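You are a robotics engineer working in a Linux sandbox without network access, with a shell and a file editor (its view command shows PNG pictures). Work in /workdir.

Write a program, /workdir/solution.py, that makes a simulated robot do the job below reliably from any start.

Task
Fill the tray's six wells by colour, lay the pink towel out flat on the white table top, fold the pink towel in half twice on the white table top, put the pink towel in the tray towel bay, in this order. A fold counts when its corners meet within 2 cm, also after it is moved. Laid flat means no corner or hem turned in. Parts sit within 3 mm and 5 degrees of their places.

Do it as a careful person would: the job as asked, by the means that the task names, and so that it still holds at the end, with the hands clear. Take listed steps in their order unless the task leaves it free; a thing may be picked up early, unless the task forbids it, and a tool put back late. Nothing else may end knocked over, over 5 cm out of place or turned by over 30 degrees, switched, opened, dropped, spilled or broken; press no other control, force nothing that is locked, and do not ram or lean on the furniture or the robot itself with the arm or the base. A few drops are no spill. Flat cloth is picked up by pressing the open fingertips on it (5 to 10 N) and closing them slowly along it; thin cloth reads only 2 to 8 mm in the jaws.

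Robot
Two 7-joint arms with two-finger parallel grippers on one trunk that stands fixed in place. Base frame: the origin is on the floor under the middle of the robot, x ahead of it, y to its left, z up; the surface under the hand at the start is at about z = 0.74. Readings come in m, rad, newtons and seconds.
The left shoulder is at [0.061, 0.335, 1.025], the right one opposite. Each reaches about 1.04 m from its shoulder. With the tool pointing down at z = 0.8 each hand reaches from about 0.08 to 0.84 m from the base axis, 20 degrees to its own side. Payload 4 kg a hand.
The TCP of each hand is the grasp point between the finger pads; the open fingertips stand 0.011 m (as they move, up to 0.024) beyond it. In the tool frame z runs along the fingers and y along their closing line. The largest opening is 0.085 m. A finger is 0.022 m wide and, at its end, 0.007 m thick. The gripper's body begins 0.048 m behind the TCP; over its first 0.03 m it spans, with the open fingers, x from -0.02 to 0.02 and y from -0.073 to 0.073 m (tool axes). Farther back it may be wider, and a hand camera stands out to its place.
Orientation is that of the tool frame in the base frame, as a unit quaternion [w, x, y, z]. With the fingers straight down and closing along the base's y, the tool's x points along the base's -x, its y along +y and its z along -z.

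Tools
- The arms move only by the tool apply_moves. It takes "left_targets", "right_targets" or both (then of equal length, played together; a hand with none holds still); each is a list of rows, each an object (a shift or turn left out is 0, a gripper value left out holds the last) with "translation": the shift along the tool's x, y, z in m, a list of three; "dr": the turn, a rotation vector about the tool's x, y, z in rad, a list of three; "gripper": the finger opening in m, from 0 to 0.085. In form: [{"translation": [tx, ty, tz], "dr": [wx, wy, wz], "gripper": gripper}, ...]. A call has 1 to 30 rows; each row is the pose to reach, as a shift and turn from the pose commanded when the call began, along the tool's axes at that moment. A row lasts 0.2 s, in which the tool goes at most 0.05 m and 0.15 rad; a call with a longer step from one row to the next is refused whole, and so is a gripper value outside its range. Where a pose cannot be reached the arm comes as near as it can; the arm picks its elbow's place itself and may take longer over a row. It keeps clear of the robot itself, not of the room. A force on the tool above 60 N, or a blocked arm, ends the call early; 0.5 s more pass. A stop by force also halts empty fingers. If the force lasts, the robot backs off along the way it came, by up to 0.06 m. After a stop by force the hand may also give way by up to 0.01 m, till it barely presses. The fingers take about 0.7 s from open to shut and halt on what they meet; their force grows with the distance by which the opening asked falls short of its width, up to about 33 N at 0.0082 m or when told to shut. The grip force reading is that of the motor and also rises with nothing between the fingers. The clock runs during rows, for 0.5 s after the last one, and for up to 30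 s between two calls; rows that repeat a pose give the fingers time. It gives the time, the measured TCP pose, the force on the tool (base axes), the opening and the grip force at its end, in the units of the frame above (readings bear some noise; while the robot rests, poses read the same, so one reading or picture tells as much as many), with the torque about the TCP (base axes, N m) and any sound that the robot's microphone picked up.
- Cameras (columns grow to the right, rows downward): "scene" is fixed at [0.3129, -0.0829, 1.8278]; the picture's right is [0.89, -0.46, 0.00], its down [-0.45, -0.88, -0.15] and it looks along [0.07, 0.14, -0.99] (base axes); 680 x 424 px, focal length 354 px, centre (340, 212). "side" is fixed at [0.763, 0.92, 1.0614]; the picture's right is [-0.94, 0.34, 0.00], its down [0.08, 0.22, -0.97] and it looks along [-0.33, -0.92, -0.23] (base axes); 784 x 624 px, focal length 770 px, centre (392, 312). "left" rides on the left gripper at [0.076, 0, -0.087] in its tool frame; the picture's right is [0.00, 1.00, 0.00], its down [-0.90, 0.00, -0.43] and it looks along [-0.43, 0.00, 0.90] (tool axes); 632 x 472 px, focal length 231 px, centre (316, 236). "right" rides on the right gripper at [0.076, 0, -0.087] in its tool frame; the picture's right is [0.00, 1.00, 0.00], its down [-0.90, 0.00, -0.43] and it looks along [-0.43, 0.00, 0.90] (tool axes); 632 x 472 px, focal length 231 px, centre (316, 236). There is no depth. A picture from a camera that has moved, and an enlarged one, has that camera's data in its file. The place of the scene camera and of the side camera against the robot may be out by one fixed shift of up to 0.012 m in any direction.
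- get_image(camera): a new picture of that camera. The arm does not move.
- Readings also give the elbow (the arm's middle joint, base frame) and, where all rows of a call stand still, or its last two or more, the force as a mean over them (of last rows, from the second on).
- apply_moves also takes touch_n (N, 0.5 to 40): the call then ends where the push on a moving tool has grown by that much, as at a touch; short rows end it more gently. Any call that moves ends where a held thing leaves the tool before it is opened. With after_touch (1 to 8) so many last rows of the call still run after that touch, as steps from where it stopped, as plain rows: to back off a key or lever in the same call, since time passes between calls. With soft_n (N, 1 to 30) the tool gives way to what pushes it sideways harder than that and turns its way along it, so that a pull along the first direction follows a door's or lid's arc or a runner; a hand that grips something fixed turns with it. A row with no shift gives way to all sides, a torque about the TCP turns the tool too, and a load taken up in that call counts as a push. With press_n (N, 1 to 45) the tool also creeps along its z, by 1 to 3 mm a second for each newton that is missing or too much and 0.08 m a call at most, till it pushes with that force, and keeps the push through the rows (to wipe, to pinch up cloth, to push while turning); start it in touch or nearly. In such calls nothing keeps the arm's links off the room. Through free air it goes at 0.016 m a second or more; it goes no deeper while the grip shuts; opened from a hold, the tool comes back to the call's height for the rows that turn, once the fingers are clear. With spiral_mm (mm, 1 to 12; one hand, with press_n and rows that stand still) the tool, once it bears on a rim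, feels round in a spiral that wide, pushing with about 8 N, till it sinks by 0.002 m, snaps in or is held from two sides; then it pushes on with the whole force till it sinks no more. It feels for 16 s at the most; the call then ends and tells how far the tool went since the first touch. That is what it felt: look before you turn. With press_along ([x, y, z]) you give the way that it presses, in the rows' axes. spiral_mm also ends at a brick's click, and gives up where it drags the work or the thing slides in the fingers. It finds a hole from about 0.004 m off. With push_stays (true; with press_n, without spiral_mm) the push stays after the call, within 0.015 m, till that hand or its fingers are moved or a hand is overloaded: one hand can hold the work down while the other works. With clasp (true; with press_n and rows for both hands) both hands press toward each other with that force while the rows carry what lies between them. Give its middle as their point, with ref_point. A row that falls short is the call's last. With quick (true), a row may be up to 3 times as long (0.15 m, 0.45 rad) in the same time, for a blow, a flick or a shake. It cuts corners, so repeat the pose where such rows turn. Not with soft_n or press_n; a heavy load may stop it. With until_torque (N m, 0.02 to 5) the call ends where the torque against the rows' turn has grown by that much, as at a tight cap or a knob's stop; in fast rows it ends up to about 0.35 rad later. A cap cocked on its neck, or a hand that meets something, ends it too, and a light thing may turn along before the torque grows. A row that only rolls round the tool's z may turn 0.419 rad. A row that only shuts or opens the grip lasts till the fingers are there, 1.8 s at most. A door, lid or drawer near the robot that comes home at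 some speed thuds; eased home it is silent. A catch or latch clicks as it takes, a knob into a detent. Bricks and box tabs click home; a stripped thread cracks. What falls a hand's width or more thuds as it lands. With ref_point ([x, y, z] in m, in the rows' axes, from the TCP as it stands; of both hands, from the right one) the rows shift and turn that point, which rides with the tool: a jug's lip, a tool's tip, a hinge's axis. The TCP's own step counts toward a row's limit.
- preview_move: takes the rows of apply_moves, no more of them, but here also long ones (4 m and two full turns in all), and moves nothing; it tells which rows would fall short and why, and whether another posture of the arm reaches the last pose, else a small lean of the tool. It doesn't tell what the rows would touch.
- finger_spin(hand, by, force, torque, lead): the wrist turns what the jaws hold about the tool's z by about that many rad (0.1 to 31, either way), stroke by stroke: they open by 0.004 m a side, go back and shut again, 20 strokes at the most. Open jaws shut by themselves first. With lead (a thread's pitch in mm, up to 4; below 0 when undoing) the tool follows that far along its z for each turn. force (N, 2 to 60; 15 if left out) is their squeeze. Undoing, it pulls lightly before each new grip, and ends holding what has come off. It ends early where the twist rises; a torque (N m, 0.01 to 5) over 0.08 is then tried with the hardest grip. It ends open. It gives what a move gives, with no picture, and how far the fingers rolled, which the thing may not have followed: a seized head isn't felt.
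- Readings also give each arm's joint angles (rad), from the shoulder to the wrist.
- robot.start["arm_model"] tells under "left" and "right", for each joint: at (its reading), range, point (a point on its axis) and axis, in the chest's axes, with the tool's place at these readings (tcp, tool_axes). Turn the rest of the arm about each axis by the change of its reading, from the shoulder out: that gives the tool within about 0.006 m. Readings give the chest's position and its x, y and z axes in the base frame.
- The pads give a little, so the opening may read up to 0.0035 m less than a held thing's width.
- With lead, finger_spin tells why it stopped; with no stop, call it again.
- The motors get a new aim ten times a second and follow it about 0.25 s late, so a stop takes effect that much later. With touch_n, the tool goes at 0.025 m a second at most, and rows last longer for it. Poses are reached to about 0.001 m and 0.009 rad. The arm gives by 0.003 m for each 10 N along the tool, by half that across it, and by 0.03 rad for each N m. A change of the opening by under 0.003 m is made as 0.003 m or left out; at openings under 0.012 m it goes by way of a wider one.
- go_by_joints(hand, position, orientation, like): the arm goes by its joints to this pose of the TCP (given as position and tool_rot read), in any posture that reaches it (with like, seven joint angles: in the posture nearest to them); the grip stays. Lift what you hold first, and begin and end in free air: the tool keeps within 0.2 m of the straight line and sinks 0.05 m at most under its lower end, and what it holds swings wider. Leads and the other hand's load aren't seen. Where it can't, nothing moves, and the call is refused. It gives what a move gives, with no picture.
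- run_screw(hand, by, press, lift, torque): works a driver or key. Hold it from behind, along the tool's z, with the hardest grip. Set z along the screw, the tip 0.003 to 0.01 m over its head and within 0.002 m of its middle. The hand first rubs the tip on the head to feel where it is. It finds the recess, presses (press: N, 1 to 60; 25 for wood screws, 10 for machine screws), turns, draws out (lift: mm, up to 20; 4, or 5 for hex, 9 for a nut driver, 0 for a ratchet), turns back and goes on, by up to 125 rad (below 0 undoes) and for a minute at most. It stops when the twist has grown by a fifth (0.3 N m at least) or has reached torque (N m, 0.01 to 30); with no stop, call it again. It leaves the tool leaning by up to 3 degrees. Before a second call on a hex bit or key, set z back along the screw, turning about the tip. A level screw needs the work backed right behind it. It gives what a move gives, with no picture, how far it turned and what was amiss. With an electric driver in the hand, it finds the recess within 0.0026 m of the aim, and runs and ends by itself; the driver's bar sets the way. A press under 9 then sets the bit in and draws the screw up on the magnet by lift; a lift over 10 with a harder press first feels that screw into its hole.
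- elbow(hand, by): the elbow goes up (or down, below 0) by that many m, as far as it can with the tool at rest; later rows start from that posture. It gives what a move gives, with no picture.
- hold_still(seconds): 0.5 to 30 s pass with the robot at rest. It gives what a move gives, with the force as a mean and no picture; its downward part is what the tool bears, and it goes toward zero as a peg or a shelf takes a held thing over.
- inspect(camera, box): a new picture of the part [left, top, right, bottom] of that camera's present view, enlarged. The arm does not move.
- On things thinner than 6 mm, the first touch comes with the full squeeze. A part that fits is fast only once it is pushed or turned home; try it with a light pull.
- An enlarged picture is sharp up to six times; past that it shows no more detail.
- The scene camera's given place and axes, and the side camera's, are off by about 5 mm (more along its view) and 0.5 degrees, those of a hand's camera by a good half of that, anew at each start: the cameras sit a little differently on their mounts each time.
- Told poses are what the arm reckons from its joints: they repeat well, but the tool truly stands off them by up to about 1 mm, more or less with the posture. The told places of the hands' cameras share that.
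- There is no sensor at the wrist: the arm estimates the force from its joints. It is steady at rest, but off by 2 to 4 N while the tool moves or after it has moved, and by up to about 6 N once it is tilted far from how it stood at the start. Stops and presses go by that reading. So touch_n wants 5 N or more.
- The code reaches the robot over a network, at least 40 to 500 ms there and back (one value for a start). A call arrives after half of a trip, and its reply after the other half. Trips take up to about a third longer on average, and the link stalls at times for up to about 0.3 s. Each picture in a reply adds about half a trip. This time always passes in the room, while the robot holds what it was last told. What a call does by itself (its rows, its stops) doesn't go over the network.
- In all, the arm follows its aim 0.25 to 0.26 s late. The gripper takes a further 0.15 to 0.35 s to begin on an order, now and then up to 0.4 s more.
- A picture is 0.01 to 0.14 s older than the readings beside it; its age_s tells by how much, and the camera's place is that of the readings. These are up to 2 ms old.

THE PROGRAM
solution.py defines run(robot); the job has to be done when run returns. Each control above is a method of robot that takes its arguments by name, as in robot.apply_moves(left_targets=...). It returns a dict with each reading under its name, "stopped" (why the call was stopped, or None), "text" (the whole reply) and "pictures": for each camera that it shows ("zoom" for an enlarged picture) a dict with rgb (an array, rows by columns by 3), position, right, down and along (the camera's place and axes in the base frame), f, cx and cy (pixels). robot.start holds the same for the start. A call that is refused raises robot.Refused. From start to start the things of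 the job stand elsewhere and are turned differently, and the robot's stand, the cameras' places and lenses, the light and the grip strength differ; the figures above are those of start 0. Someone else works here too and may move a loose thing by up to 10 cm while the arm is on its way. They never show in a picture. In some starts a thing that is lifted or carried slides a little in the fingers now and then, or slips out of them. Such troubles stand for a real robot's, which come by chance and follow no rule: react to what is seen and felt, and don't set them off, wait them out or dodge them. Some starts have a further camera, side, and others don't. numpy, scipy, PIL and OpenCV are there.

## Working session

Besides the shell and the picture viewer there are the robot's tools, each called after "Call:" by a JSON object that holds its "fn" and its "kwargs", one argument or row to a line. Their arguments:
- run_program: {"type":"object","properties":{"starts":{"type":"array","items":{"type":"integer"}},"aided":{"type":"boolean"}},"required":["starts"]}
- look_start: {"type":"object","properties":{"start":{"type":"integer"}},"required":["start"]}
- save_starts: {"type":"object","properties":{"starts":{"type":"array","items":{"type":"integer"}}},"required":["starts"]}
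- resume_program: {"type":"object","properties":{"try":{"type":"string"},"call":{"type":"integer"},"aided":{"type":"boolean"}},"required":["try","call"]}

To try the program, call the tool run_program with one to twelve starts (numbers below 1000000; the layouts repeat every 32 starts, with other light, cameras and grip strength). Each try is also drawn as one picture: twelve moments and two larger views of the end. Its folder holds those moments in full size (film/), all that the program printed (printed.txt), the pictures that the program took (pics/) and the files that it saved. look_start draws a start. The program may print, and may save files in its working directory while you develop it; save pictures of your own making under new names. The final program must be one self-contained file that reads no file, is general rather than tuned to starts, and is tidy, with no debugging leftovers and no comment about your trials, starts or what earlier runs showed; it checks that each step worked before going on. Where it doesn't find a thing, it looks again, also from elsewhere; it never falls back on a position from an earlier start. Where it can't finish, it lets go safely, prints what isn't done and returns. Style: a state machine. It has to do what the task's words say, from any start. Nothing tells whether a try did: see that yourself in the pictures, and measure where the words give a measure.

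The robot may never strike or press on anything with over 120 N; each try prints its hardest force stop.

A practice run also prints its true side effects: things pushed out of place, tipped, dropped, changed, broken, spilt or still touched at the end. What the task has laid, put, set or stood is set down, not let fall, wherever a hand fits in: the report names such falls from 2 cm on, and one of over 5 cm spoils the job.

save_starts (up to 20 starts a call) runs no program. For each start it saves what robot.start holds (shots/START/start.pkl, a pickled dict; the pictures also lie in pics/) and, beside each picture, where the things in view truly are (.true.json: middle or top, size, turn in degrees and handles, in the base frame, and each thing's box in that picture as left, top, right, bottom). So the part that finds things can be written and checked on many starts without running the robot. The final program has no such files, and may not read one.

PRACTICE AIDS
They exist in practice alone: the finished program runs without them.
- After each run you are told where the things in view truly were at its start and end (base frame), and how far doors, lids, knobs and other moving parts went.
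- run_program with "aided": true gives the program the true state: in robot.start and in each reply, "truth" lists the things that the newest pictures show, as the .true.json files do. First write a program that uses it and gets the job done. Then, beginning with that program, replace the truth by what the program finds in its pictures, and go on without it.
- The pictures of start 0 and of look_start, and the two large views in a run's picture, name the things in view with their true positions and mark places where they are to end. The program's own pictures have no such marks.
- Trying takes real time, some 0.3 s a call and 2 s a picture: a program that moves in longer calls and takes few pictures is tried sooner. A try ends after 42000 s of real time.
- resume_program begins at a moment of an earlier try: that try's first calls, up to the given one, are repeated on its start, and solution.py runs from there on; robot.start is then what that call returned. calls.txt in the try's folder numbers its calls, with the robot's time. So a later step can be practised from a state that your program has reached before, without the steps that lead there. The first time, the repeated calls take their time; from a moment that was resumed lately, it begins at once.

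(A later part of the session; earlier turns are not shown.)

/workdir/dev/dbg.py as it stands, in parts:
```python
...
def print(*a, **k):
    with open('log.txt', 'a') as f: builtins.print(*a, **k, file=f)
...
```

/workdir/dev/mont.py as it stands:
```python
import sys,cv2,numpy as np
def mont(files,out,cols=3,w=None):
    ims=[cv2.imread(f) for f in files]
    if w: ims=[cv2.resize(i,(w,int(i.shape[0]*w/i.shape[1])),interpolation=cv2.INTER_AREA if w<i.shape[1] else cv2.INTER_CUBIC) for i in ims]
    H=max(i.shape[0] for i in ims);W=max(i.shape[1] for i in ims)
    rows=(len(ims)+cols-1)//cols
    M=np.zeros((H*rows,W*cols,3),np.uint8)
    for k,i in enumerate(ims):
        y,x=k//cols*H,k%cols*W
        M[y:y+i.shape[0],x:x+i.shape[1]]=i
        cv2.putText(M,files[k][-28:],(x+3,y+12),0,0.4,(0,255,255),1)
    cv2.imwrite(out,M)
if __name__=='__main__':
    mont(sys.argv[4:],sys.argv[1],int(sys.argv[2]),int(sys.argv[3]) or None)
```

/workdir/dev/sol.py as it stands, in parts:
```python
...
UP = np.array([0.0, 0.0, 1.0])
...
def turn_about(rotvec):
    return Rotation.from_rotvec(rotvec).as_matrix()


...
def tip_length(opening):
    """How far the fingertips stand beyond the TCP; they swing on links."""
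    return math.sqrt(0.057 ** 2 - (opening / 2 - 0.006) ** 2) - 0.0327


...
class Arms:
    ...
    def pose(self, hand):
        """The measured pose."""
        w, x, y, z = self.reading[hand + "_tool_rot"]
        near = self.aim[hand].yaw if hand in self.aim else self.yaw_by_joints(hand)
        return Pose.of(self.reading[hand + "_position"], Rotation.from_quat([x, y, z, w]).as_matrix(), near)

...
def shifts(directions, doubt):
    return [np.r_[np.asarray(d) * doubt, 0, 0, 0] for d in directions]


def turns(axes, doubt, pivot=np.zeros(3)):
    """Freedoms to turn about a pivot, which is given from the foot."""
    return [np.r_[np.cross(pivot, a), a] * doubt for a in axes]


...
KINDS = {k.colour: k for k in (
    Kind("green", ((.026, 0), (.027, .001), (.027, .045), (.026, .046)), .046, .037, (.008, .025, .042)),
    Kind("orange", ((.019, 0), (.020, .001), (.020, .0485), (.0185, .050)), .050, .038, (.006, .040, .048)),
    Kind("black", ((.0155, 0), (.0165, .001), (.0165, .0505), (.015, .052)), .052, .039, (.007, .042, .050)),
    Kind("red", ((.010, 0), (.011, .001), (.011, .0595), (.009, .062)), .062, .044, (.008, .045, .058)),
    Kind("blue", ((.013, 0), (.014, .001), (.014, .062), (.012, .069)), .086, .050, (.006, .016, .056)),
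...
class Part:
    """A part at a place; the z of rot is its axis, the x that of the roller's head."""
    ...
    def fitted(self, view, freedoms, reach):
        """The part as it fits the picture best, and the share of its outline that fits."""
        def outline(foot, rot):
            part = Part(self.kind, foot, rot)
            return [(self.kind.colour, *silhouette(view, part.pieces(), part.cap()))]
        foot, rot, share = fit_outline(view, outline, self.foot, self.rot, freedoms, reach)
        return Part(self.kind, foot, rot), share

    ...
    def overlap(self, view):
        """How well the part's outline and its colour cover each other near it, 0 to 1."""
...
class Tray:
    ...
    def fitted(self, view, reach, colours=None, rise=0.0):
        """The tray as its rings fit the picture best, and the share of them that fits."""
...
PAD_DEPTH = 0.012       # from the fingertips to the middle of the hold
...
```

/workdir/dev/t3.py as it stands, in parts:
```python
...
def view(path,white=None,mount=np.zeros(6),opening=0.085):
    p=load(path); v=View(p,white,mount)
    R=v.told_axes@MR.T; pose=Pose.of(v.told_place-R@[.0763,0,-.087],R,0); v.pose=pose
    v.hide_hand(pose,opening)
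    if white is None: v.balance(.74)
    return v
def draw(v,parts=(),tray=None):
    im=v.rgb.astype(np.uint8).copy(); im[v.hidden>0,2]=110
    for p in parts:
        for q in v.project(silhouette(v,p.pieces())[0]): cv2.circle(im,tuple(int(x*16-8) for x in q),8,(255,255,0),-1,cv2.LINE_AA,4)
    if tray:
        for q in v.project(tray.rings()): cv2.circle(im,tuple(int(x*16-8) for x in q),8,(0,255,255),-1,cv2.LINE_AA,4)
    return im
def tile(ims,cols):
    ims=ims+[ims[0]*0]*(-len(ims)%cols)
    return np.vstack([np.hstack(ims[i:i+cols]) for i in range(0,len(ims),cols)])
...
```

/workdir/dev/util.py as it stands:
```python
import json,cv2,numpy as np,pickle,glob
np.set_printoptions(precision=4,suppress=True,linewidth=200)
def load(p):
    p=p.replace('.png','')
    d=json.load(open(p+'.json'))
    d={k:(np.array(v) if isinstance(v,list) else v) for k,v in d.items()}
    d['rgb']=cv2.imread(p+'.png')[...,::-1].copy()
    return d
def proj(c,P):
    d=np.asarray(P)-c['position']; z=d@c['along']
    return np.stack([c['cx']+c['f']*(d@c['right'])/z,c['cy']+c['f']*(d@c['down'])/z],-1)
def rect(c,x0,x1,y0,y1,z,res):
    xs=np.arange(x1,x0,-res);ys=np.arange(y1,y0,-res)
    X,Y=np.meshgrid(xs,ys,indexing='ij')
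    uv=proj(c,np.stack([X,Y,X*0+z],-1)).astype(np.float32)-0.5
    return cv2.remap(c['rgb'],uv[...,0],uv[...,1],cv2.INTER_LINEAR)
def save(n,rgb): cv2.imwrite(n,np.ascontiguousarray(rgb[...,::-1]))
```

Call:
{"fn": "run_program", "kwargs": {
  "starts": [1,3,5,7,8,10,11,13],
  "aided": true
}}

```text
start 1: the program ran to its end; ended at 186 s after 153 calls; force stops 0; side effects: none; picture: runs/009_start1/film.png
truly, at the start (base frame, m): green mask cup middle [0.557, 0.434, 0.763], turned 33.0 degrees; orange scrub pot middle [0.748, 0.481, 0.765], turned 139.0 degrees; blue toner flask middle [0.663, 0.136, 0.783], turned 2.0 degrees; black charcoal tub middle [0.411, -0.031, 0.766], turned 137.0 degrees; red balm stick middle [0.607, 0.006, 0.771], turned 175.0 degrees; purple face roller middle [0.552, 0.197, 0.796], turned 123.0 degrees; pink towel middle [0.802, 0.269, 0.759], its own corners [[0.818, 0.274, 0.743], [0.916, 0.231, 0.748], [0.69, 0.198, 0.743], [0.779, 0.394, 0.744]], 37% lying open; white table top top [0.608, -0.206, 0.74], turned 90.0 degrees; tray towel bay top [0.39, 0.275, 0.745], turned 90.0 degrees; facial tray middle [0.39, 0.319, 0.752], turned -90.0 degrees; roller holder middle [0.648, 0.444, 0.753], turned -90.0 degrees
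truly, at the end (base frame, m): green mask cup middle [0.465, 0.424, 0.768], turned 33.0 degrees; orange scrub pot middle [0.402, 0.443, 0.77], turned 137.0 degrees; blue toner flask middle [0.36, 0.401, 0.788], turned 2.0 degrees; black charcoal tub middle [0.305, 0.416, 0.771], turned -163.0 degrees; red balm stick middle [0.342, 0.449, 0.776], turned -95.0 degrees; purple face roller middle [0.412, 0.395, 0.802], turned -165.0 degrees; pink towel middle [0.802, 0.269, 0.759], its own corners [[0.818, 0.274, 0.743], [0.916, 0.231, 0.748], [0.69, 0.198, 0.743], [0.779, 0.394, 0.744]], 37% lying open; white table top top [0.608, -0.206, 0.74], turned 90.0 degrees; tray towel bay top [0.39, 0.275, 0.745], turned 90.0 degrees; facial tray middle [0.39, 0.319, 0.752], turned -90.0 degrees; roller holder middle [0.648, 0.444, 0.753], turned -90.0 degrees; folded grey t-shirt middle [0.462, -0.74, 0.769], turned -89.0 degrees; folded grey t-shirt middle [0.479, -0.735, 0.749], turned -91.0 degrees

start 3: the program ran to its end; ended at 171 s after 146 calls; force stops 0; side effects: none; picture: runs/009_start3/film.png
truly, at the start (base frame, m): green mask cup middle [0.511, 0.274, 0.763], turned -94.0 degrees; orange scrub pot middle [0.58, 0.265, 0.765], turned -85.0 degrees; blue toner flask middle [0.761, 0.356, 0.783], turned 35.0 degrees; black charcoal tub middle [0.499, -0.05, 0.766], turned 168.0 degrees; red balm stick middle [0.525, 0.207, 0.771], turned -36.0 degrees; purple face roller middle [0.403, -0.033, 0.796], turned 44.0 degrees; pink towel middle [0.743, 0.14, 0.759], its own corners [[0.757, 0.147, 0.743], [0.849, 0.086, 0.748], [0.616, 0.049, 0.743], [0.734, 0.268, 0.744]], 36% lying open; white table top top [0.558, -0.306,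 0.74], turned 90.0 degrees; tray towel bay top [0.34, 0.175, 0.745], turned 90.0 degrees; facial tray middle [0.34, 0.219, 0.752], turned -90.0 degrees; roller holder middle [0.598, 0.344, 0.753], turned -90.0 degrees
truly, at the end (base frame, m): green mask cup middle [0.414, 0.324, 0.768], turned -94.0 degrees; orange scrub pot middle [0.353, 0.343, 0.77], turned -69.0 degrees; blue toner flask middle [0.31, 0.301, 0.788], turned 5.0 degrees; black charcoal tub middle [0.256, 0.317, 0.771], turned -162.0 degrees; red balm stick middle [0.291, 0.349, 0.776], turned 24.0 degrees; purple face roller middle [0.362, 0.295, 0.801], turned -180.0 degrees; pink towel middle [0.743, 0.14, 0.759], its own corners [[0.757, 0.147, 0.743], [0.849, 0.086, 0.748], [0.616, 0.049, 0.743], [0.734, 0.268, 0.744]], 36% lying open; white table top top [0.558, -0.306, 0.74], turned 90.0 degrees; tray towel bay top [0.34, 0.175, 0.745], turned 90.0 degrees; facial tray middle [0.34, 0.219, 0.752], turned -90.0 degrees; roller holder middle [0.598, 0.344, 0.753], turned -90.0 degrees

start 5: the program ran to its end; ended at 190 s after 158 calls; force stops 0; side effects: none; picture: runs/009_start5/film.png
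truly, at the start (base frame, m): green mask cup middle [0.543, 0.45, 0.763], turned 83.0 degrees; orange scrub pot middle [0.578, 0.367, 0.765], turned -115.0 degrees; blue toner flask middle [0.578, 0.236, 0.783], turned 80.0 degrees; black charcoal tub middle [0.567, 0.003, 0.766], turned 43.0 degrees; red balm stick middle [0.704, 0.155, 0.771], turned -126.0 degrees; purple face roller middle [0.61, 0.452, 0.796], turned -130.0 degrees; pink towel middle [0.78, 0.25, 0.759], its own corners [[0.798, 0.26, 0.743], [0.884, 0.192, 0.748], [0.644, 0.157, 0.743], [0.786, 0.38, 0.743]], 38% lying open; white table top top [0.608, -0.206, 0.74], turned 90.0 degrees; tray towel bay top [0.39, 0.275, 0.745], turned 90.0 degrees; facial tray middle [0.39, 0.319, 0.752], turned -90.0 degrees; roller holder middle [0.648, 0.444, 0.753], turned -90.0 degrees
truly, at the end (base frame, m): green mask cup middle [0.465, 0.423, 0.768], turned 67.0 degrees; orange scrub pot middle [0.401, 0.443, 0.77], turned -145.0 degrees; blue toner flask middle [0.348, 0.407, 0.807], turned 65.0 degrees; black charcoal tub middle [0.305, 0.416, 0.771], turned 103.0 degrees; red balm stick middle [0.342, 0.448, 0.776], turned -20.0 degrees; purple face roller middle [0.413, 0.395, 0.802], turned -165.0 degrees; pink towel middle [0.78, 0.25, 0.759], its own corners [[0.798, 0.26, 0.743], [0.884, 0.191, 0.748], [0.644, 0.157, 0.743], [0.786, 0.38, 0.743]], 38% lying open; white table top top [0.608, -0.206, 0.74], turned 90.0 degrees; tray towel bay top [0.39, 0.275, 0.745], turned 90.0 degrees; facial tray middle [0.39, 0.319, 0.752], turned -90.0 degrees; roller holder middle [0.648, 0.444, 0.753], turned -90.0 degrees; folded grey t-shirt middle [0.462, -0.74, 0.769], turned -89.0 degrees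; folded grey t-shirt middle [0.479, -0.735, 0.749], turned -91.0 degrees

start 7: the program ran to its end; ended at 176 s after 161 calls; force stops 0; side effects: none; picture: runs/009_start7/film.png
truly, at the start (base frame, m): green mask cup middle [0.575, 0.258, 0.763], turned -115.0 degrees; orange scrub pot middle [0.594, 0.17, 0.765], turned -65.0 degrees; blue toner flask middle [0.631, -0.052, 0.783], turned 108.0 degrees; black charcoal tub middle [0.457, -0.136, 0.766], turned 30.0 degrees; red balm stick middle [0.545, 0.098, 0.771], turned 125.0 degrees; purple face roller middle [0.801, 0.312, 0.796], turned -161.0 degrees; pink towel middle [0.772, 0.115, 0.761], its own corners [[0.772, 0.142, 0.743], [0.883, 0.087, 0.746], [0.681, 0.032, 0.743], [0.745, 0.233, 0.753]], 29% lying open; white table top top [0.608, -0.306, 0.74], turned 90.0 degrees; tray towel bay top [0.39, 0.175, 0.745], turned 90.0 degrees; facial tray middle [0.39, 0.219, 0.752], turned -90.0 degrees; roller holder middle [0.648, 0.343, 0.753], turned -90.0 degrees
truly, at the end (base frame, m): green mask cup middle [0.465, 0.324, 0.768], turned -100.0 degrees; orange scrub pot middle [0.403, 0.342, 0.77], turned -35.0 degrees; blue toner flask middle [0.332, 0.094, 0.759], turned -91.0 degrees; black charcoal tub middle [0.305, 0.316, 0.771], turned 77.0 degrees; red balm stick middle [0.341, 0.348, 0.776], turned -159.0 degrees; purple face roller middle [0.412, 0.295, 0.801], turned 180.0 degrees; pink towel middle [0.772, 0.115, 0.761], its own corners [[0.772, 0.142, 0.743], [0.883, 0.087, 0.746], [0.681, 0.032, 0.743], [0.745, 0.233, 0.753]], 29% lying open; white table top top [0.608, -0.306, 0.74], turned 90.0 degrees; tray towel bay top [0.39, 0.174, 0.745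], turned 90.0 degrees; facial tray middle [0.39, 0.218, 0.752], turned -90.0 degrees; roller holder middle [0.648, 0.343, 0.753], turned -90.0 degrees

start 8: the program ran to its end; ended at 177 s after 143 calls; force stops 0; side effects: none; picture: runs/009_start8/film.png
truly, at the start (base frame, m): green mask cup middle [0.614, 0.389, 0.763], turned 172.0 degrees; orange scrub pot middle [0.619, 0.221, 0.765], turned 102.0 degrees; blue toner flask middle [0.459, -0.008, 0.783], turned 112.0 degrees; black charcoal tub middle [0.595, 0.311, 0.766], turned -44.0 degrees; red balm stick middle [0.642, 0.118, 0.771], turned -128.0 degrees; purple face roller middle [0.582, -0.029, 0.796], turned -175.0 degrees; pink towel middle [0.826, 0.206, 0.758], its own corners [[0.84, 0.214, 0.743], [0.938, 0.172, 0.746], [0.719, 0.104, 0.743], [0.79, 0.337, 0.743]], 37% lying open; white table top top [0.658, -0.256, 0.74], turned 90.0 degrees; tray towel bay top [0.44, 0.225, 0.745], turned 90.0 degrees; facial tray middle [0.44, 0.269, 0.752], turned -90.0 degrees; roller holder middle [0.698, 0.394, 0.753], turned -90.0 degrees
truly, at the end (base frame, m): green mask cup middle [0.514, 0.374, 0.768], turned 171.0 degrees; orange scrub pot middle [0.451, 0.392, 0.77], turned 132.0 degrees; blue toner flask middle [0.41, 0.351, 0.788], turned 127.0 degrees; black charcoal tub middle [0.355, 0.366, 0.771], turned -28.0 degrees; red balm stick middle [0.391, 0.398, 0.776], turned -98.0 degrees; purple face roller middle [0.462, 0.345, 0.802], turned 180.0 degrees; pink towel middle [0.826, 0.206, 0.758], its own corners [[0.84, 0.214, 0.743], [0.938, 0.172, 0.746], [0.719, 0.104, 0.743], [0.79, 0.337, 0.743]], 37% lying open; white table top top [0.658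, -0.256, 0.74], turned 90.0 degrees; tray towel bay top [0.44, 0.225, 0.745], turned 90.0 degrees; facial tray middle [0.44, 0.269, 0.752], turned -90.0 degrees; roller holder middle [0.698, 0.394, 0.753], turned -90.0 degrees; folded grey t-shirt middle [0.512, -0.79, 0.769], turned -89.0 degrees

start 10: the program ran to its end; ended at 167 s after 143 calls; force stops 0; side effects: none; picture: runs/009_start10/film.png
truly, at the start (base frame, m): green mask cup middle [0.57, 0.508, 0.763], turned -27.0 degrees; orange scrub pot middle [0.576, 0.41, 0.765], turned -97.0 degrees; blue toner flask middle [0.68, 0.08, 0.783], turned -98.0 degrees; black charcoal tub middle [0.703, 0.149, 0.766], turned -10.0 degrees; red balm stick middle [0.455, 0.131, 0.771], turned -160.0 degrees; purple face roller middle [0.856, 0.376, 0.796], turned 173.0 degrees; pink towel middle [0.765, 0.29, 0.759], its own corners [[0.777, 0.297, 0.743], [0.878, 0.254, 0.746], [0.652, 0.203, 0.743], [0.741, 0.417, 0.744]], 36% lying open; white table top top [0.608, -0.156, 0.74], turned 90.0 degrees; tray towel bay top [0.39, 0.325, 0.745], turned 90.0 degrees; facial tray middle [0.39, 0.369, 0.752], turned -90.0 degrees; roller holder middle [0.648, 0.493, 0.753], turned -90.0 degrees
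truly, at the end (base frame, m): green mask cup middle [0.465, 0.474, 0.768], turned -26.0 degrees; orange scrub pot middle [0.403, 0.493, 0.77], turned -83.0 degrees; blue toner flask middle [0.361, 0.451, 0.788], turned -112.0 degrees; black charcoal tub middle [0.306, 0.467, 0.771], turned 77.0 degrees; red balm stick middle [0.343, 0.499, 0.776], turned -99.0 degrees; purple face roller middle [0.412, 0.445, 0.801], turned -150.0 degrees; pink towel middle [0.765, 0.29, 0.759], its own corners [[0.777, 0.297, 0.743], [0.878, 0.254, 0.746], [0.652, 0.203, 0.743], [0.741, 0.417, 0.744]], 36% lying open; white table top top [0.608, -0.156, 0.74], turned 90.0 degrees; tray towel bay top [0.39, 0.325, 0.745], turned 90.0 degrees; facial tray middle [0.391, 0.369, 0.752], turned -90.0 degrees; roller holder middle [0.648, 0.493, 0.753], turned -90.0 degrees; folded grey t-shirt middle [0.462, -0.69, 0.769], turned -89.0 degrees; folded grey t-shirt middle [0.479, -0.685, 0.749], turned -91.0 degrees

start 11: the program ran to its end; ended at 165 s after 143 calls; force stops 0; side effects: none; picture: runs/009_start11/film.png
truly, at the start (base frame, m): green mask cup middle [0.629, 0.208, 0.763], turned -115.0 degrees; orange scrub pot middle [0.619, 0.062, 0.765], turned 146.0 degrees; blue toner flask middle [0.672, -0.014, 0.783], turned 91.0 degrees; black charcoal tub middle [0.634, 0.132, 0.766], turned -161.0 degrees; red balm stick middle [0.567, -0.111, 0.771], turned 12.0 degrees; purple face roller middle [0.734, 0.315, 0.8], turned -71.0 degrees; pink towel middle [0.801, 0.131, 0.759], its own corners [[0.809, 0.145, 0.743], [0.913, 0.095, 0.748], [0.702, 0.005, 0.743], [0.768, 0.261, 0.744]], 36% lying open; white table top top [0.658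, -0.356, 0.74], turned 90.0 degrees; tray towel bay top [0.44, 0.125, 0.745], turned 90.0 degrees; facial tray middle [0.44, 0.169, 0.752], turned -90.0 degrees
truly, at the end (base frame, m): green mask cup middle [0.515, 0.274, 0.768], turned -116.0 degrees; orange scrub pot middle [0.453, 0.292, 0.77], turned -170.0 degrees; blue toner flask middle [0.411, 0.251, 0.788], turned 46.0 degrees; black charcoal tub middle [0.356, 0.266, 0.771], turned -131.0 degrees; red balm stick middle [0.393, 0.299, 0.776], turned 87.0 degrees; purple face roller middle [0.462, 0.244, 0.802], turned -15.0 degrees; pink towel middle [0.801, 0.131, 0.759], its own corners [[0.809, 0.145, 0.743], [0.913, 0.095, 0.748], [0.702, 0.005, 0.743], [0.768, 0.261, 0.744]], 36% lying open; white table top top [0.658, -0.356, 0.74], turned 90.0 degrees; tray towel bay top [0.44, 0.124, 0.745], turned 90.0 degrees; facial tray middle [0.44, 0.168, 0.752], turned -90.0 degrees; roller holder middle [0.734, 0.315, 0.753], turned -71.0 degrees

start 13: the program ran to its end; ended at 279 s after 200 calls; force stops 0; side effects: none; picture: runs/009_start13/film.png
truly, at the start (base frame, m): green mask cup middle [0.566, 0.438, 0.763], turned -95.0 degrees; orange scrub pot middle [0.612, 0.349, 0.765], turned 128.0 degrees; blue toner flask middle [0.517, 0.057, 0.783], turned -87.0 degrees; black charcoal tub middle [0.58, 0.269, 0.766], turned 64.0 degrees; red balm stick middle [0.487, 0.005, 0.771], turned -134.0 degrees; purple face roller middle [0.729, 0.458, 0.796], turned -23.0 degrees; pink towel middle [0.798, 0.235, 0.759], its own corners [[0.811, 0.245, 0.743], [0.913, 0.222, 0.753], [0.701, 0.142, 0.743], [0.79, 0.338, 0.757]], 32% lying open; white table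 top top [0.608, -0.206, 0.74], turned 90.0 degrees; tray towel bay top [0.39, 0.275, 0.745], turned 90.0 degrees; facial tray middle [0.39, 0.319, 0.752], turned -90.0 degrees; roller holder middle [0.648, 0.443, 0.753], turned -90.0 degrees
truly, at the end (base frame, m): green mask cup middle [0.464, 0.424, 0.768], turned -95.0 degrees; orange scrub pot middle [0.402, 0.442, 0.77], turned 145.0 degrees; blue toner flask middle [0.359, 0.401, 0.788], turned -88.0 degrees; black charcoal tub middle [0.305, 0.417, 0.771], turned 64.0 degrees; red balm stick middle [0.342, 0.449, 0.776], turned -14.0 degrees; purple face roller middle [0.434, 0.356, 0.755], turned -87.0 degrees; pink towel middle [0.798, 0.235, 0.759], its own corners [[0.811, 0.245, 0.743], [0.913, 0.222, 0.753], [0.701, 0.142, 0.743], [0.79, 0.338, 0.757]], 32% lying open; white table top top [0.608, -0.206, 0.74], turned 90.0 degrees; tray towel bay top [0.39, 0.274, 0.745], turned 90.0 degrees; facial tray middle [0.39, 0.318, 0.752], turned -90.0 degrees; roller holder middle [0.648, 0.443, 0.753], turned -90.0 degrees; folded grey t-shirt middle [0.462, -0.74, 0.769], turned -89.0 degrees; folded grey t-shirt middle [0.479, -0.735, 0.749], turned -91.0 degrees
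```

```bash
cd /workdir/runs; ls 009_start5 | tr '\n' ' '; for s in 5 7 13; do echo "--- $s"; grep -n -B3 -A9 -m1 -E "SOUND|STOP|slipped|missed" 009_start$s/log.txt | cut -c1-190; done; echo; grep -h -E "held|seated" 009_start{1,3,8,10,11}/log.txt | awk '{print}' | cut -c9-150 | grep -E "seated" | head -12; grep -c . 009_start*/log.txt; grep -h -E "^[a-z]+.*:" 009_start*/log.txt | sort | uniq -c
```

```text
calls.txt film film.png log.txt pics printed.txt solution.py --- 5
--- 7
--- 13

 seated black [ 0.      0.     -3.6297] 0.7 1.9675 err [ 0.3  2.3 -0. ]
 seated red [ 0.      0.     -0.7219] 0.6818 1.0075 err [ 0.4  1.4 -0. ]
 seated blue [ 0.     0.    -0.895] 0.4868 0.7797 err [ 0.6  1.1 -0. ]
 seated orange [ 0.      0.     -0.2695] 0.7182 0.3109 err [ 1.5  1.6 -0. ]
 seated green [ 0.      0.     -0.0856] 0.6727 1.4092 err [-0.4  1.4 -0. ]
 seated purple [0.     0.     0.6528] 0.6456 0.4335 err [ 0.5  1.4 -0.5]
 seated black [ 0.      0.     -1.1311] 0.5909 0.8068 err [-0.8  0.8  0. ]
 seated red [0.     0.     0.6911] 0.7273 0.5582 err [1.2 1.2 0. ]
 seated blue [ 0.      0.     -1.9782] 0.5974 0.6599 err [0.2 0.7 0. ]
 seated orange [ 0.      0.     -0.9666] 0.8 0.6699 err [-0.8  1.3  0. ]
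 seated green [0.     0.     0.1177] 0.6909 0.4963 err [0.4 1.1 0. ]
 seated purple [0.     0.     0.1217] 0.6625 0.5569 err [ 0.3  1.3 -0.5]
009_start1/log.txt:100
009_start10/log.txt:92
009_start11/log.txt:92
009_start13/log.txt:130
009_start3/log.txt:94
009_start5/log.txt:102
009_start7/log.txt:104
009_start8/log.txt:92
      1 grasp: the black part is no longer where it was
```

```bash
cd /workdir/runs; for s in 5 7; do echo "--- $s"; grep "blue" -A1 009_start$s/log.txt | grep -v -E "found|^--" | cut -c1-150 | head -24; done; echo --- 13; tail -42 009_start13/log.txt | head -24| cut -c1-150
```

```text
--- 5
[  36.5] == choose None
[  85.3] == approach blue
[  89.7] sight blue [0.5774 0.2367 0.74  ] 0.7895 err [-0.6  0.7  0. ]
[  89.7] == grasp blue
[  91.5] sight blue [0.5777 0.2366 0.74  ] 0.7922 err [-0.3  0.6  0. ]
[  97.1] == carry blue
[ 100.2] held blue [-0.757  -0.6167 -0.2167] share 0.325 tilt 0.9507 err [-0.8  0.1 -0.2] TILT 1
[ 100.2] tray [-0.0213 -0.6604  0.    ] share 0.9825 well [0.3592 0.4006 0.764 ]
[ 100.2] == insert blue
[ 102.0] held blue [ 7.7656 -3.6629 -0.9929] share 0.617 tilt 1.418 err [ 5.9 -4.  -2. ]
[ 102.0] tray [0.177 0.029 0.   ] share 0.9684 well [0.3594 0.4006 0.764 ]
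[ 105.6] == insert blue
[ 107.2] held blue [  3.4164  -2.3133 -15.7163] share 0.5968 tilt 1.2737 err [  7.8  -5.4 -17.5] TILT 1
[ 107.2] tray [-0.2867  0.0689  0.    ] share 0.9897 well [0.3591 0.4007 0.764 ]
[ 110.5] == release blue
[ 112.8] seated blue [ 0.     0.    -7.446] 0.5132 0.3392 err [ 11.1  -6.3 -19. ]
[ 112.8] == choose blue
[ 112.8] == approach orange
--- 7
[  35.7] == choose None
[  80.7] == approach blue
[  84.9] sight blue [ 0.6301 -0.0532  0.74  ] 0.7895 err [-0.9 -1.2  0. ]
[  84.9] == grasp blue
[  86.6] sight blue [ 0.6299 -0.0531  0.74  ] 0.7949 err [-1.1 -1.1  0. ]
[  92.1] == carry blue
[  95.8] held blue [ 0.0296 -0.9055  0.0821] share 0.375 tilt 1.5869 err [-0.9 -0.4 -0.5] TILT 1
[  95.8] tray [0.0992 0.2547 0.    ] share 0.9912 well [0.3587 0.2998 0.764 ]
[  95.8] == insert blue
[  97.4] held blue [ 6.7589 -4.0351 -1.1482] share 0.5833 tilt 1.2644 err [ 5.5 -4.8 -0.9]
[  97.4] tray [0.1032 0.1352 0.    ] share 0.9688 well [0.3588 0.2999 0.764 ]
[ 100.8] == insert blue
[ 101.6] held blue [ 4.3517 -3.9586 -7.7525] share 0.5517 tilt 2.6036 err [ 8.  -7.5 -9.8] TILT 4
[ 101.6] tray [-0.0328  0.2006  0.    ] share 0.9691 well [0.3588 0.3001 0.764 ]
[ 104.5] == release blue
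[ 107.1] seated blue [ 0.      0.     -6.3732] 0.4474 0.7138 err [ 26.8 206.1  29. ] TILT 90
[ 107.1] == choose blue
[ 107.1] == approach orange
--- 13
[ 217.8] short 22.9094 [-0.5, -1.4, 0.3] stopped in row 1 (left hand): the force on the tool changed by as much as was asked; the commanded pose now l
[ 218.9] == insert purple
[ 220.0] held purple [-13.4477  -2.8047  -0.0602] share 0.3256 tilt 0.8314 err [-1.   1.1 -1.1] TILT 2
[ 220.0] tray [0.1202 0.019  0.    ] share 1.0 well [0.4112 0.3951 0.764 ]
[ 224.0] short 17.1287 [-1.0, 0.0, 3.0] stopped in row 1 (left hand): the force on the tool changed by as much as was asked; the commanded pose now li
[ 225.1] == insert purple
[ 226.2] held purple [-13.7463  -2.921   -0.3248] share 0.3721 tilt 1.6556 err [ 0.2  1.5 -2.6] TILT 2
[ 226.2] tray [0.1412 0.0856 0.    ] share 1.0 well [0.4113 0.3952 0.764 ]
[ 230.3] short 16.882 [-0.3, -0.2, -0.3] stopped in row 1 (left hand): the force on the tool changed by as much as was asked; the commanded pose now l
[ 231.6] == insert purple
[ 232.6] held purple [7.4499 1.3162 0.1595] share 0.2632 tilt 0.9457 err [20.4  4.6 -1.4] TILT 3
[ 232.6] tray [0.2699 0.0042 0.    ] share 1.0 well [0.4116 0.3952 0.764 ]
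[ 236.6] short 16.4102 [0.3, -1.2, 0.4] stopped in row 1 (left hand): the force on the tool changed by as much as was asked; the commanded pose now li
[ 237.7] == insert purple
[ 238.8] held purple [ 6.001   2.8135 -0.5439] share 0.2143 tilt 0.5087 err [20.2  6.1 -2.8] TILT 4
[ 238.8] tray [-0.3552 -0.019   0.    ] share 1.0 well [0.4112 0.3952 0.764 ]
[ 242.9] short 16.082 [0.3, 1.1, 0.2] stopped in row 1 (left hand): the force on the tool changed by as much as was asked; the commanded pose now lies
[ 244.0] == insert purple
[ 245.1] held purple [ 5.5504  1.4032 -0.7786] share 0.2364 tilt 0.4308 err [21.9  5.1 -3.9] TILT 6
[ 245.1] tray [0.0903 0.0715 0.    ] share 1.0 well [0.4113 0.3953 0.764 ]
[ 249.3] short 15.182 [1.2, -1.9, -1.8] stopped in row 1 (left hand): the force on the tool changed by as much as was asked; the commanded pose now li
[ 250.4] == insert purple
[ 251.5] held purple [ 6.9256  1.3866 -1.3051] share 0.2632 tilt 0.1826 err [24.7  4.7 -5. ] TILT 8
[ 251.5] tray [ 0.1177 -0.1774  0.    ] share 1.0 well [0.4114 0.3951 0.764 ]
```

```bash
cd /workdir/runs; grep "purple" -A1 009_start13/log.txt | grep -v -E "found|^--" | cut -c1-130 | head -20; cd ../dev; ls ../runs/009_start13/pics/*zoom.png | tail -22 | head -8 | xargs python3 mont.py m2.png 4 480; grep -n -E "inspect" ../runs/009_start13/calls.txt | tail -22 | head -8 | cut -c1-60
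```

```text
[  42.3] == choose None
[ 186.8] == approach purple
[ 191.9] sight purple [0.7294 0.4595 0.74  ] 0.7386 err [0.4 1.5 0.5]
[ 191.9] == approach purple
[ 197.4] sight purple [0.7296 0.4588 0.74  ] 0.8947 err [0.6 0.8 0.5]
[ 197.4] == grasp purple
[ 200.1] sight purple [0.7282 0.4594 0.74  ] 0.8519 err [-0.8  1.4  0.5]
[ 206.7] == carry purple
[ 210.8] held purple [10.385   4.6802 -0.9787] share 0.3585 tilt 0.0763 err [10.   2.6 13.3] TILT 2
[ 210.8] tray [-0.2645 -0.1641  0.    ] share 0.9667 well [0.4111 0.395  0.764 ]
[ 210.8] == insert purple
[ 213.7] held purple [ 1.8204 -0.0973  0.2092] share 0.2963 tilt 1.1702 err [11.4  2.5 14. ] TILT 2
[ 213.7] tray [-0.0566  0.0813  0.    ] share 0.992 well [0.411  0.3951 0.764 ]
[ 218.9] == insert purple
[ 220.0] held purple [-13.4477  -2.8047  -0.0602] share 0.3256 tilt 0.8314 err [-1.   1.1 -1.1] TILT 2
[ 220.0] tray [0.1202 0.019  0.    ] share 1.0 well [0.4112 0.3951 0.764 ]
[ 225.1] == insert purple
[ 226.2] held purple [-13.7463  -2.921   -0.3248] share 0.3721 tilt 1.6556 err [ 0.2  1.5 -2.6] TILT 2
[ 226.2] tray [0.1412 0.0856 0.    ] share 1.0 well [0.4113 0.3952 0.764 ]
[ 231.6] == insert purple
95:95 153.7 s inspect
101:101 161.2 s inspect
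104:104 165.2 s inspect
107:107 168.3 s inspect
113:113 177.4 s inspect
116:116 180.2 s inspect
122:122 187.8 s inspect
125:125 193.0 s inspect
```

View /workdir/dev/m2.png

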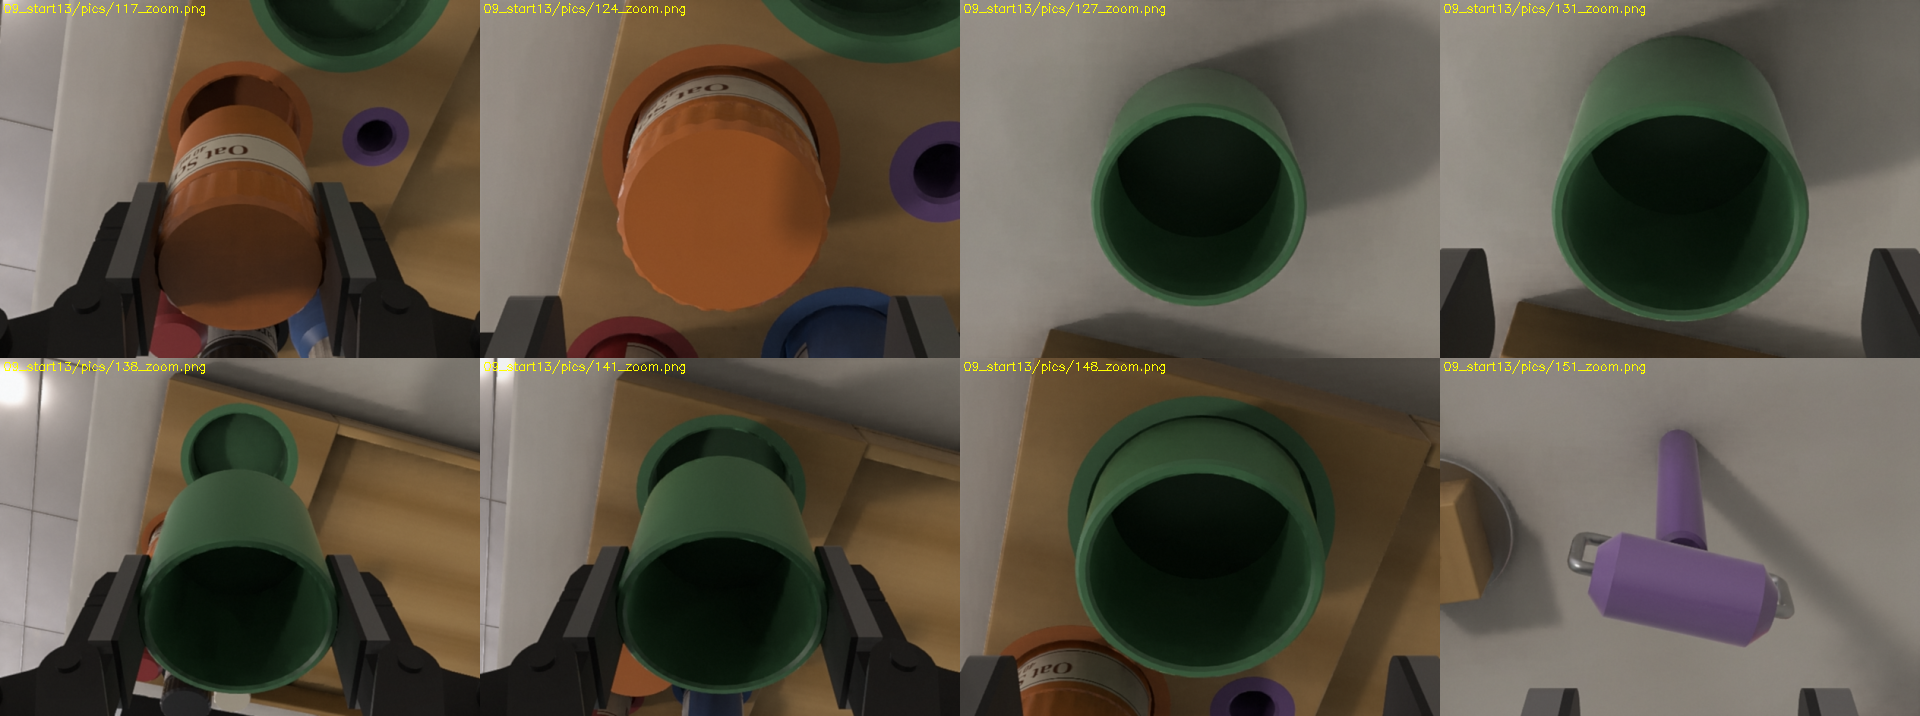

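```bash
cd /workdir/dev; ls ../runs/009_start13/pics/*zoom.png | tail -12 | head -3 > /tmp/l; ls ../runs/009_start11/pics/*zoom.png | tail -3 | head -1 >> /tmp/l; cat /tmp/l | xargs python3 mont.py m2.png 4 480
```

```text
(no output)
```

View /workdir/dev/m2.png

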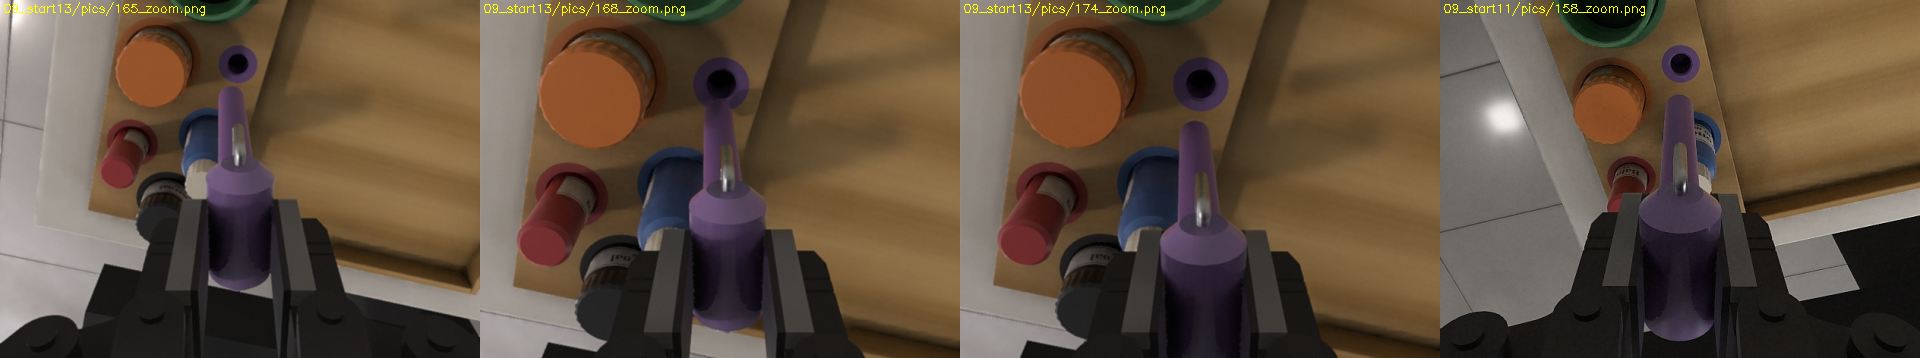

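```bash
cd /workdir/dev; cat > t7.py <<'EOF'
from t3 import *
import re,os,sys,collections
def fit_held(part,view,R):
    k=part.kind; pivot=part.rot[:,2]*k.grip_at
    freedoms=(shifts([R[:,0],part.rot[:,2]],0.003)+shifts([R[:,1]],0.0015)+turns([R[:,1]],0.06,pivot)+turns([R[:,0]],0.04 if k.has_head else 0.008,pivot))
    slides=[*np.outer([0,.006,-0.006,-0.012,-0.018],part.rot[:,2]),*np.outer([-0.007,0.007],R[:,0])]
    fits=[Part(k,part.foot+o,part.rot).fitted(view,freedoms,0.005) for o in slides]
    return fits
ims=[]
for s,ns in ((13,(165,168,174)),(11,(158,))):
    P=f'../runs/009_start{s}/'
    m=re.search(r'mount \[([^\]]*)\]',open(P+'log.txt').read()); mount=np.array(m.group(1).split(),float)/1000
    white=view(sorted(glob.glob(P+'pics/*_left.png'))[1]).white
    for n in ns:
        k=KINDS['purple']; v=view(P+f'pics/{n}_zoom',white,mount,k.grip_width); R=v.pose.rot
        rot=turn_about(UP*v.pose.yaw)
        part=Part(k,v.pose.xyz+R[:,2]*(tip_length(k.grip_width)-PAD_DEPTH)-UP*k.grip_at,rot)
        fits=fit_held(part,v,R)
        for f,sh in fits: print(s,n,(R.T@(f.foot-part.foot)*1000).round(1),round(sh,2),round(f.overlap(v),2),round(math.degrees(f.tilt),1))
        ims.append(draw(v,[max(fits,key=lambda f:f[1])[0]]))
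save('m1.png',cv2.resize(tile(ims,4),None,fx=.76,fy=.76,interpolation=cv2.INTER_AREA))
EOF
python3 t7.py
```

```text
13 165 [ 0.1 -3.  -0. ] 0.26 0.58 1.6
13 165 [ 2.9 -2.7 -5.8] 0.28 0.51 2.1
13 165 [-2.6 -3.3  5.7] 0.29 0.65 2.1
13 165 [ 3.1 -3.5 13.4] 0.55 0.84 2.1
13 165 [ 1.4 -3.7 18.4] 0.61 0.8 1.9
13 165 [-5.4 -3.1  0.1] 0.23 0.45 1.8
13 165 [ 7.7 -2.9  0.1] 0.4 0.72 1.9
13 168 [ 1.2 -3.  -0.1] 0.34 0.62 1.9
13 168 [ 1.6 -2.8 -5.8] 0.29 0.61 1.7
13 168 [-0.4 -3.2  6.3] 0.32 0.67 1.8
13 168 [ 1.6 -3.5 12.3] 0.45 0.81 2.0
13 168 [ 2.3 -3.6 18.4] 0.4 0.73 2.0
13 168 [-4.3 -3.2  0.3] 0.32 0.58 2.2
13 168 [ 9.2 -2.7  0.1] 0.27 0.67 1.9
13 174 [ 0.1 -3.  -0. ] 0.52 0.84 1.5
13 174 [ 2.3 -2.7 -5.8] 0.5 0.82 1.8
13 174 [-2.1 -3.2  5.6] 0.49 0.85 1.8
13 174 [-4.4 -3.4 11.4] 0.37 0.74 2.5
13 174 [ 3.7 -3.4 18.2] 0.21 0.56 2.3
13 174 [-6.5 -3.3 -0.4] 0.38 0.8 1.6
13 174 [ 8.4 -2.6  0.1] 0.24 0.68 1.6
11 158 [ 2.2  0.3 -0. ] 0.49 0.78 1.2
11 158 [ 3.8 -0.2 -5. ] 0.6 0.85 0.8
11 158 [0.4 0.3 5.5] 0.4 0.72 0.4
11 158 [-1.3  0.2 10.5] 0.45 0.69 0.2
11 158 [-3.8 -0.1 17.6] 0.41 0.62 2.2
11 158 [-1.1  0.3  0.9] 0.53 0.84 2.0
11 158 [ 2.1 -0.1 -0.3] 0.33 0.69 2.1
```

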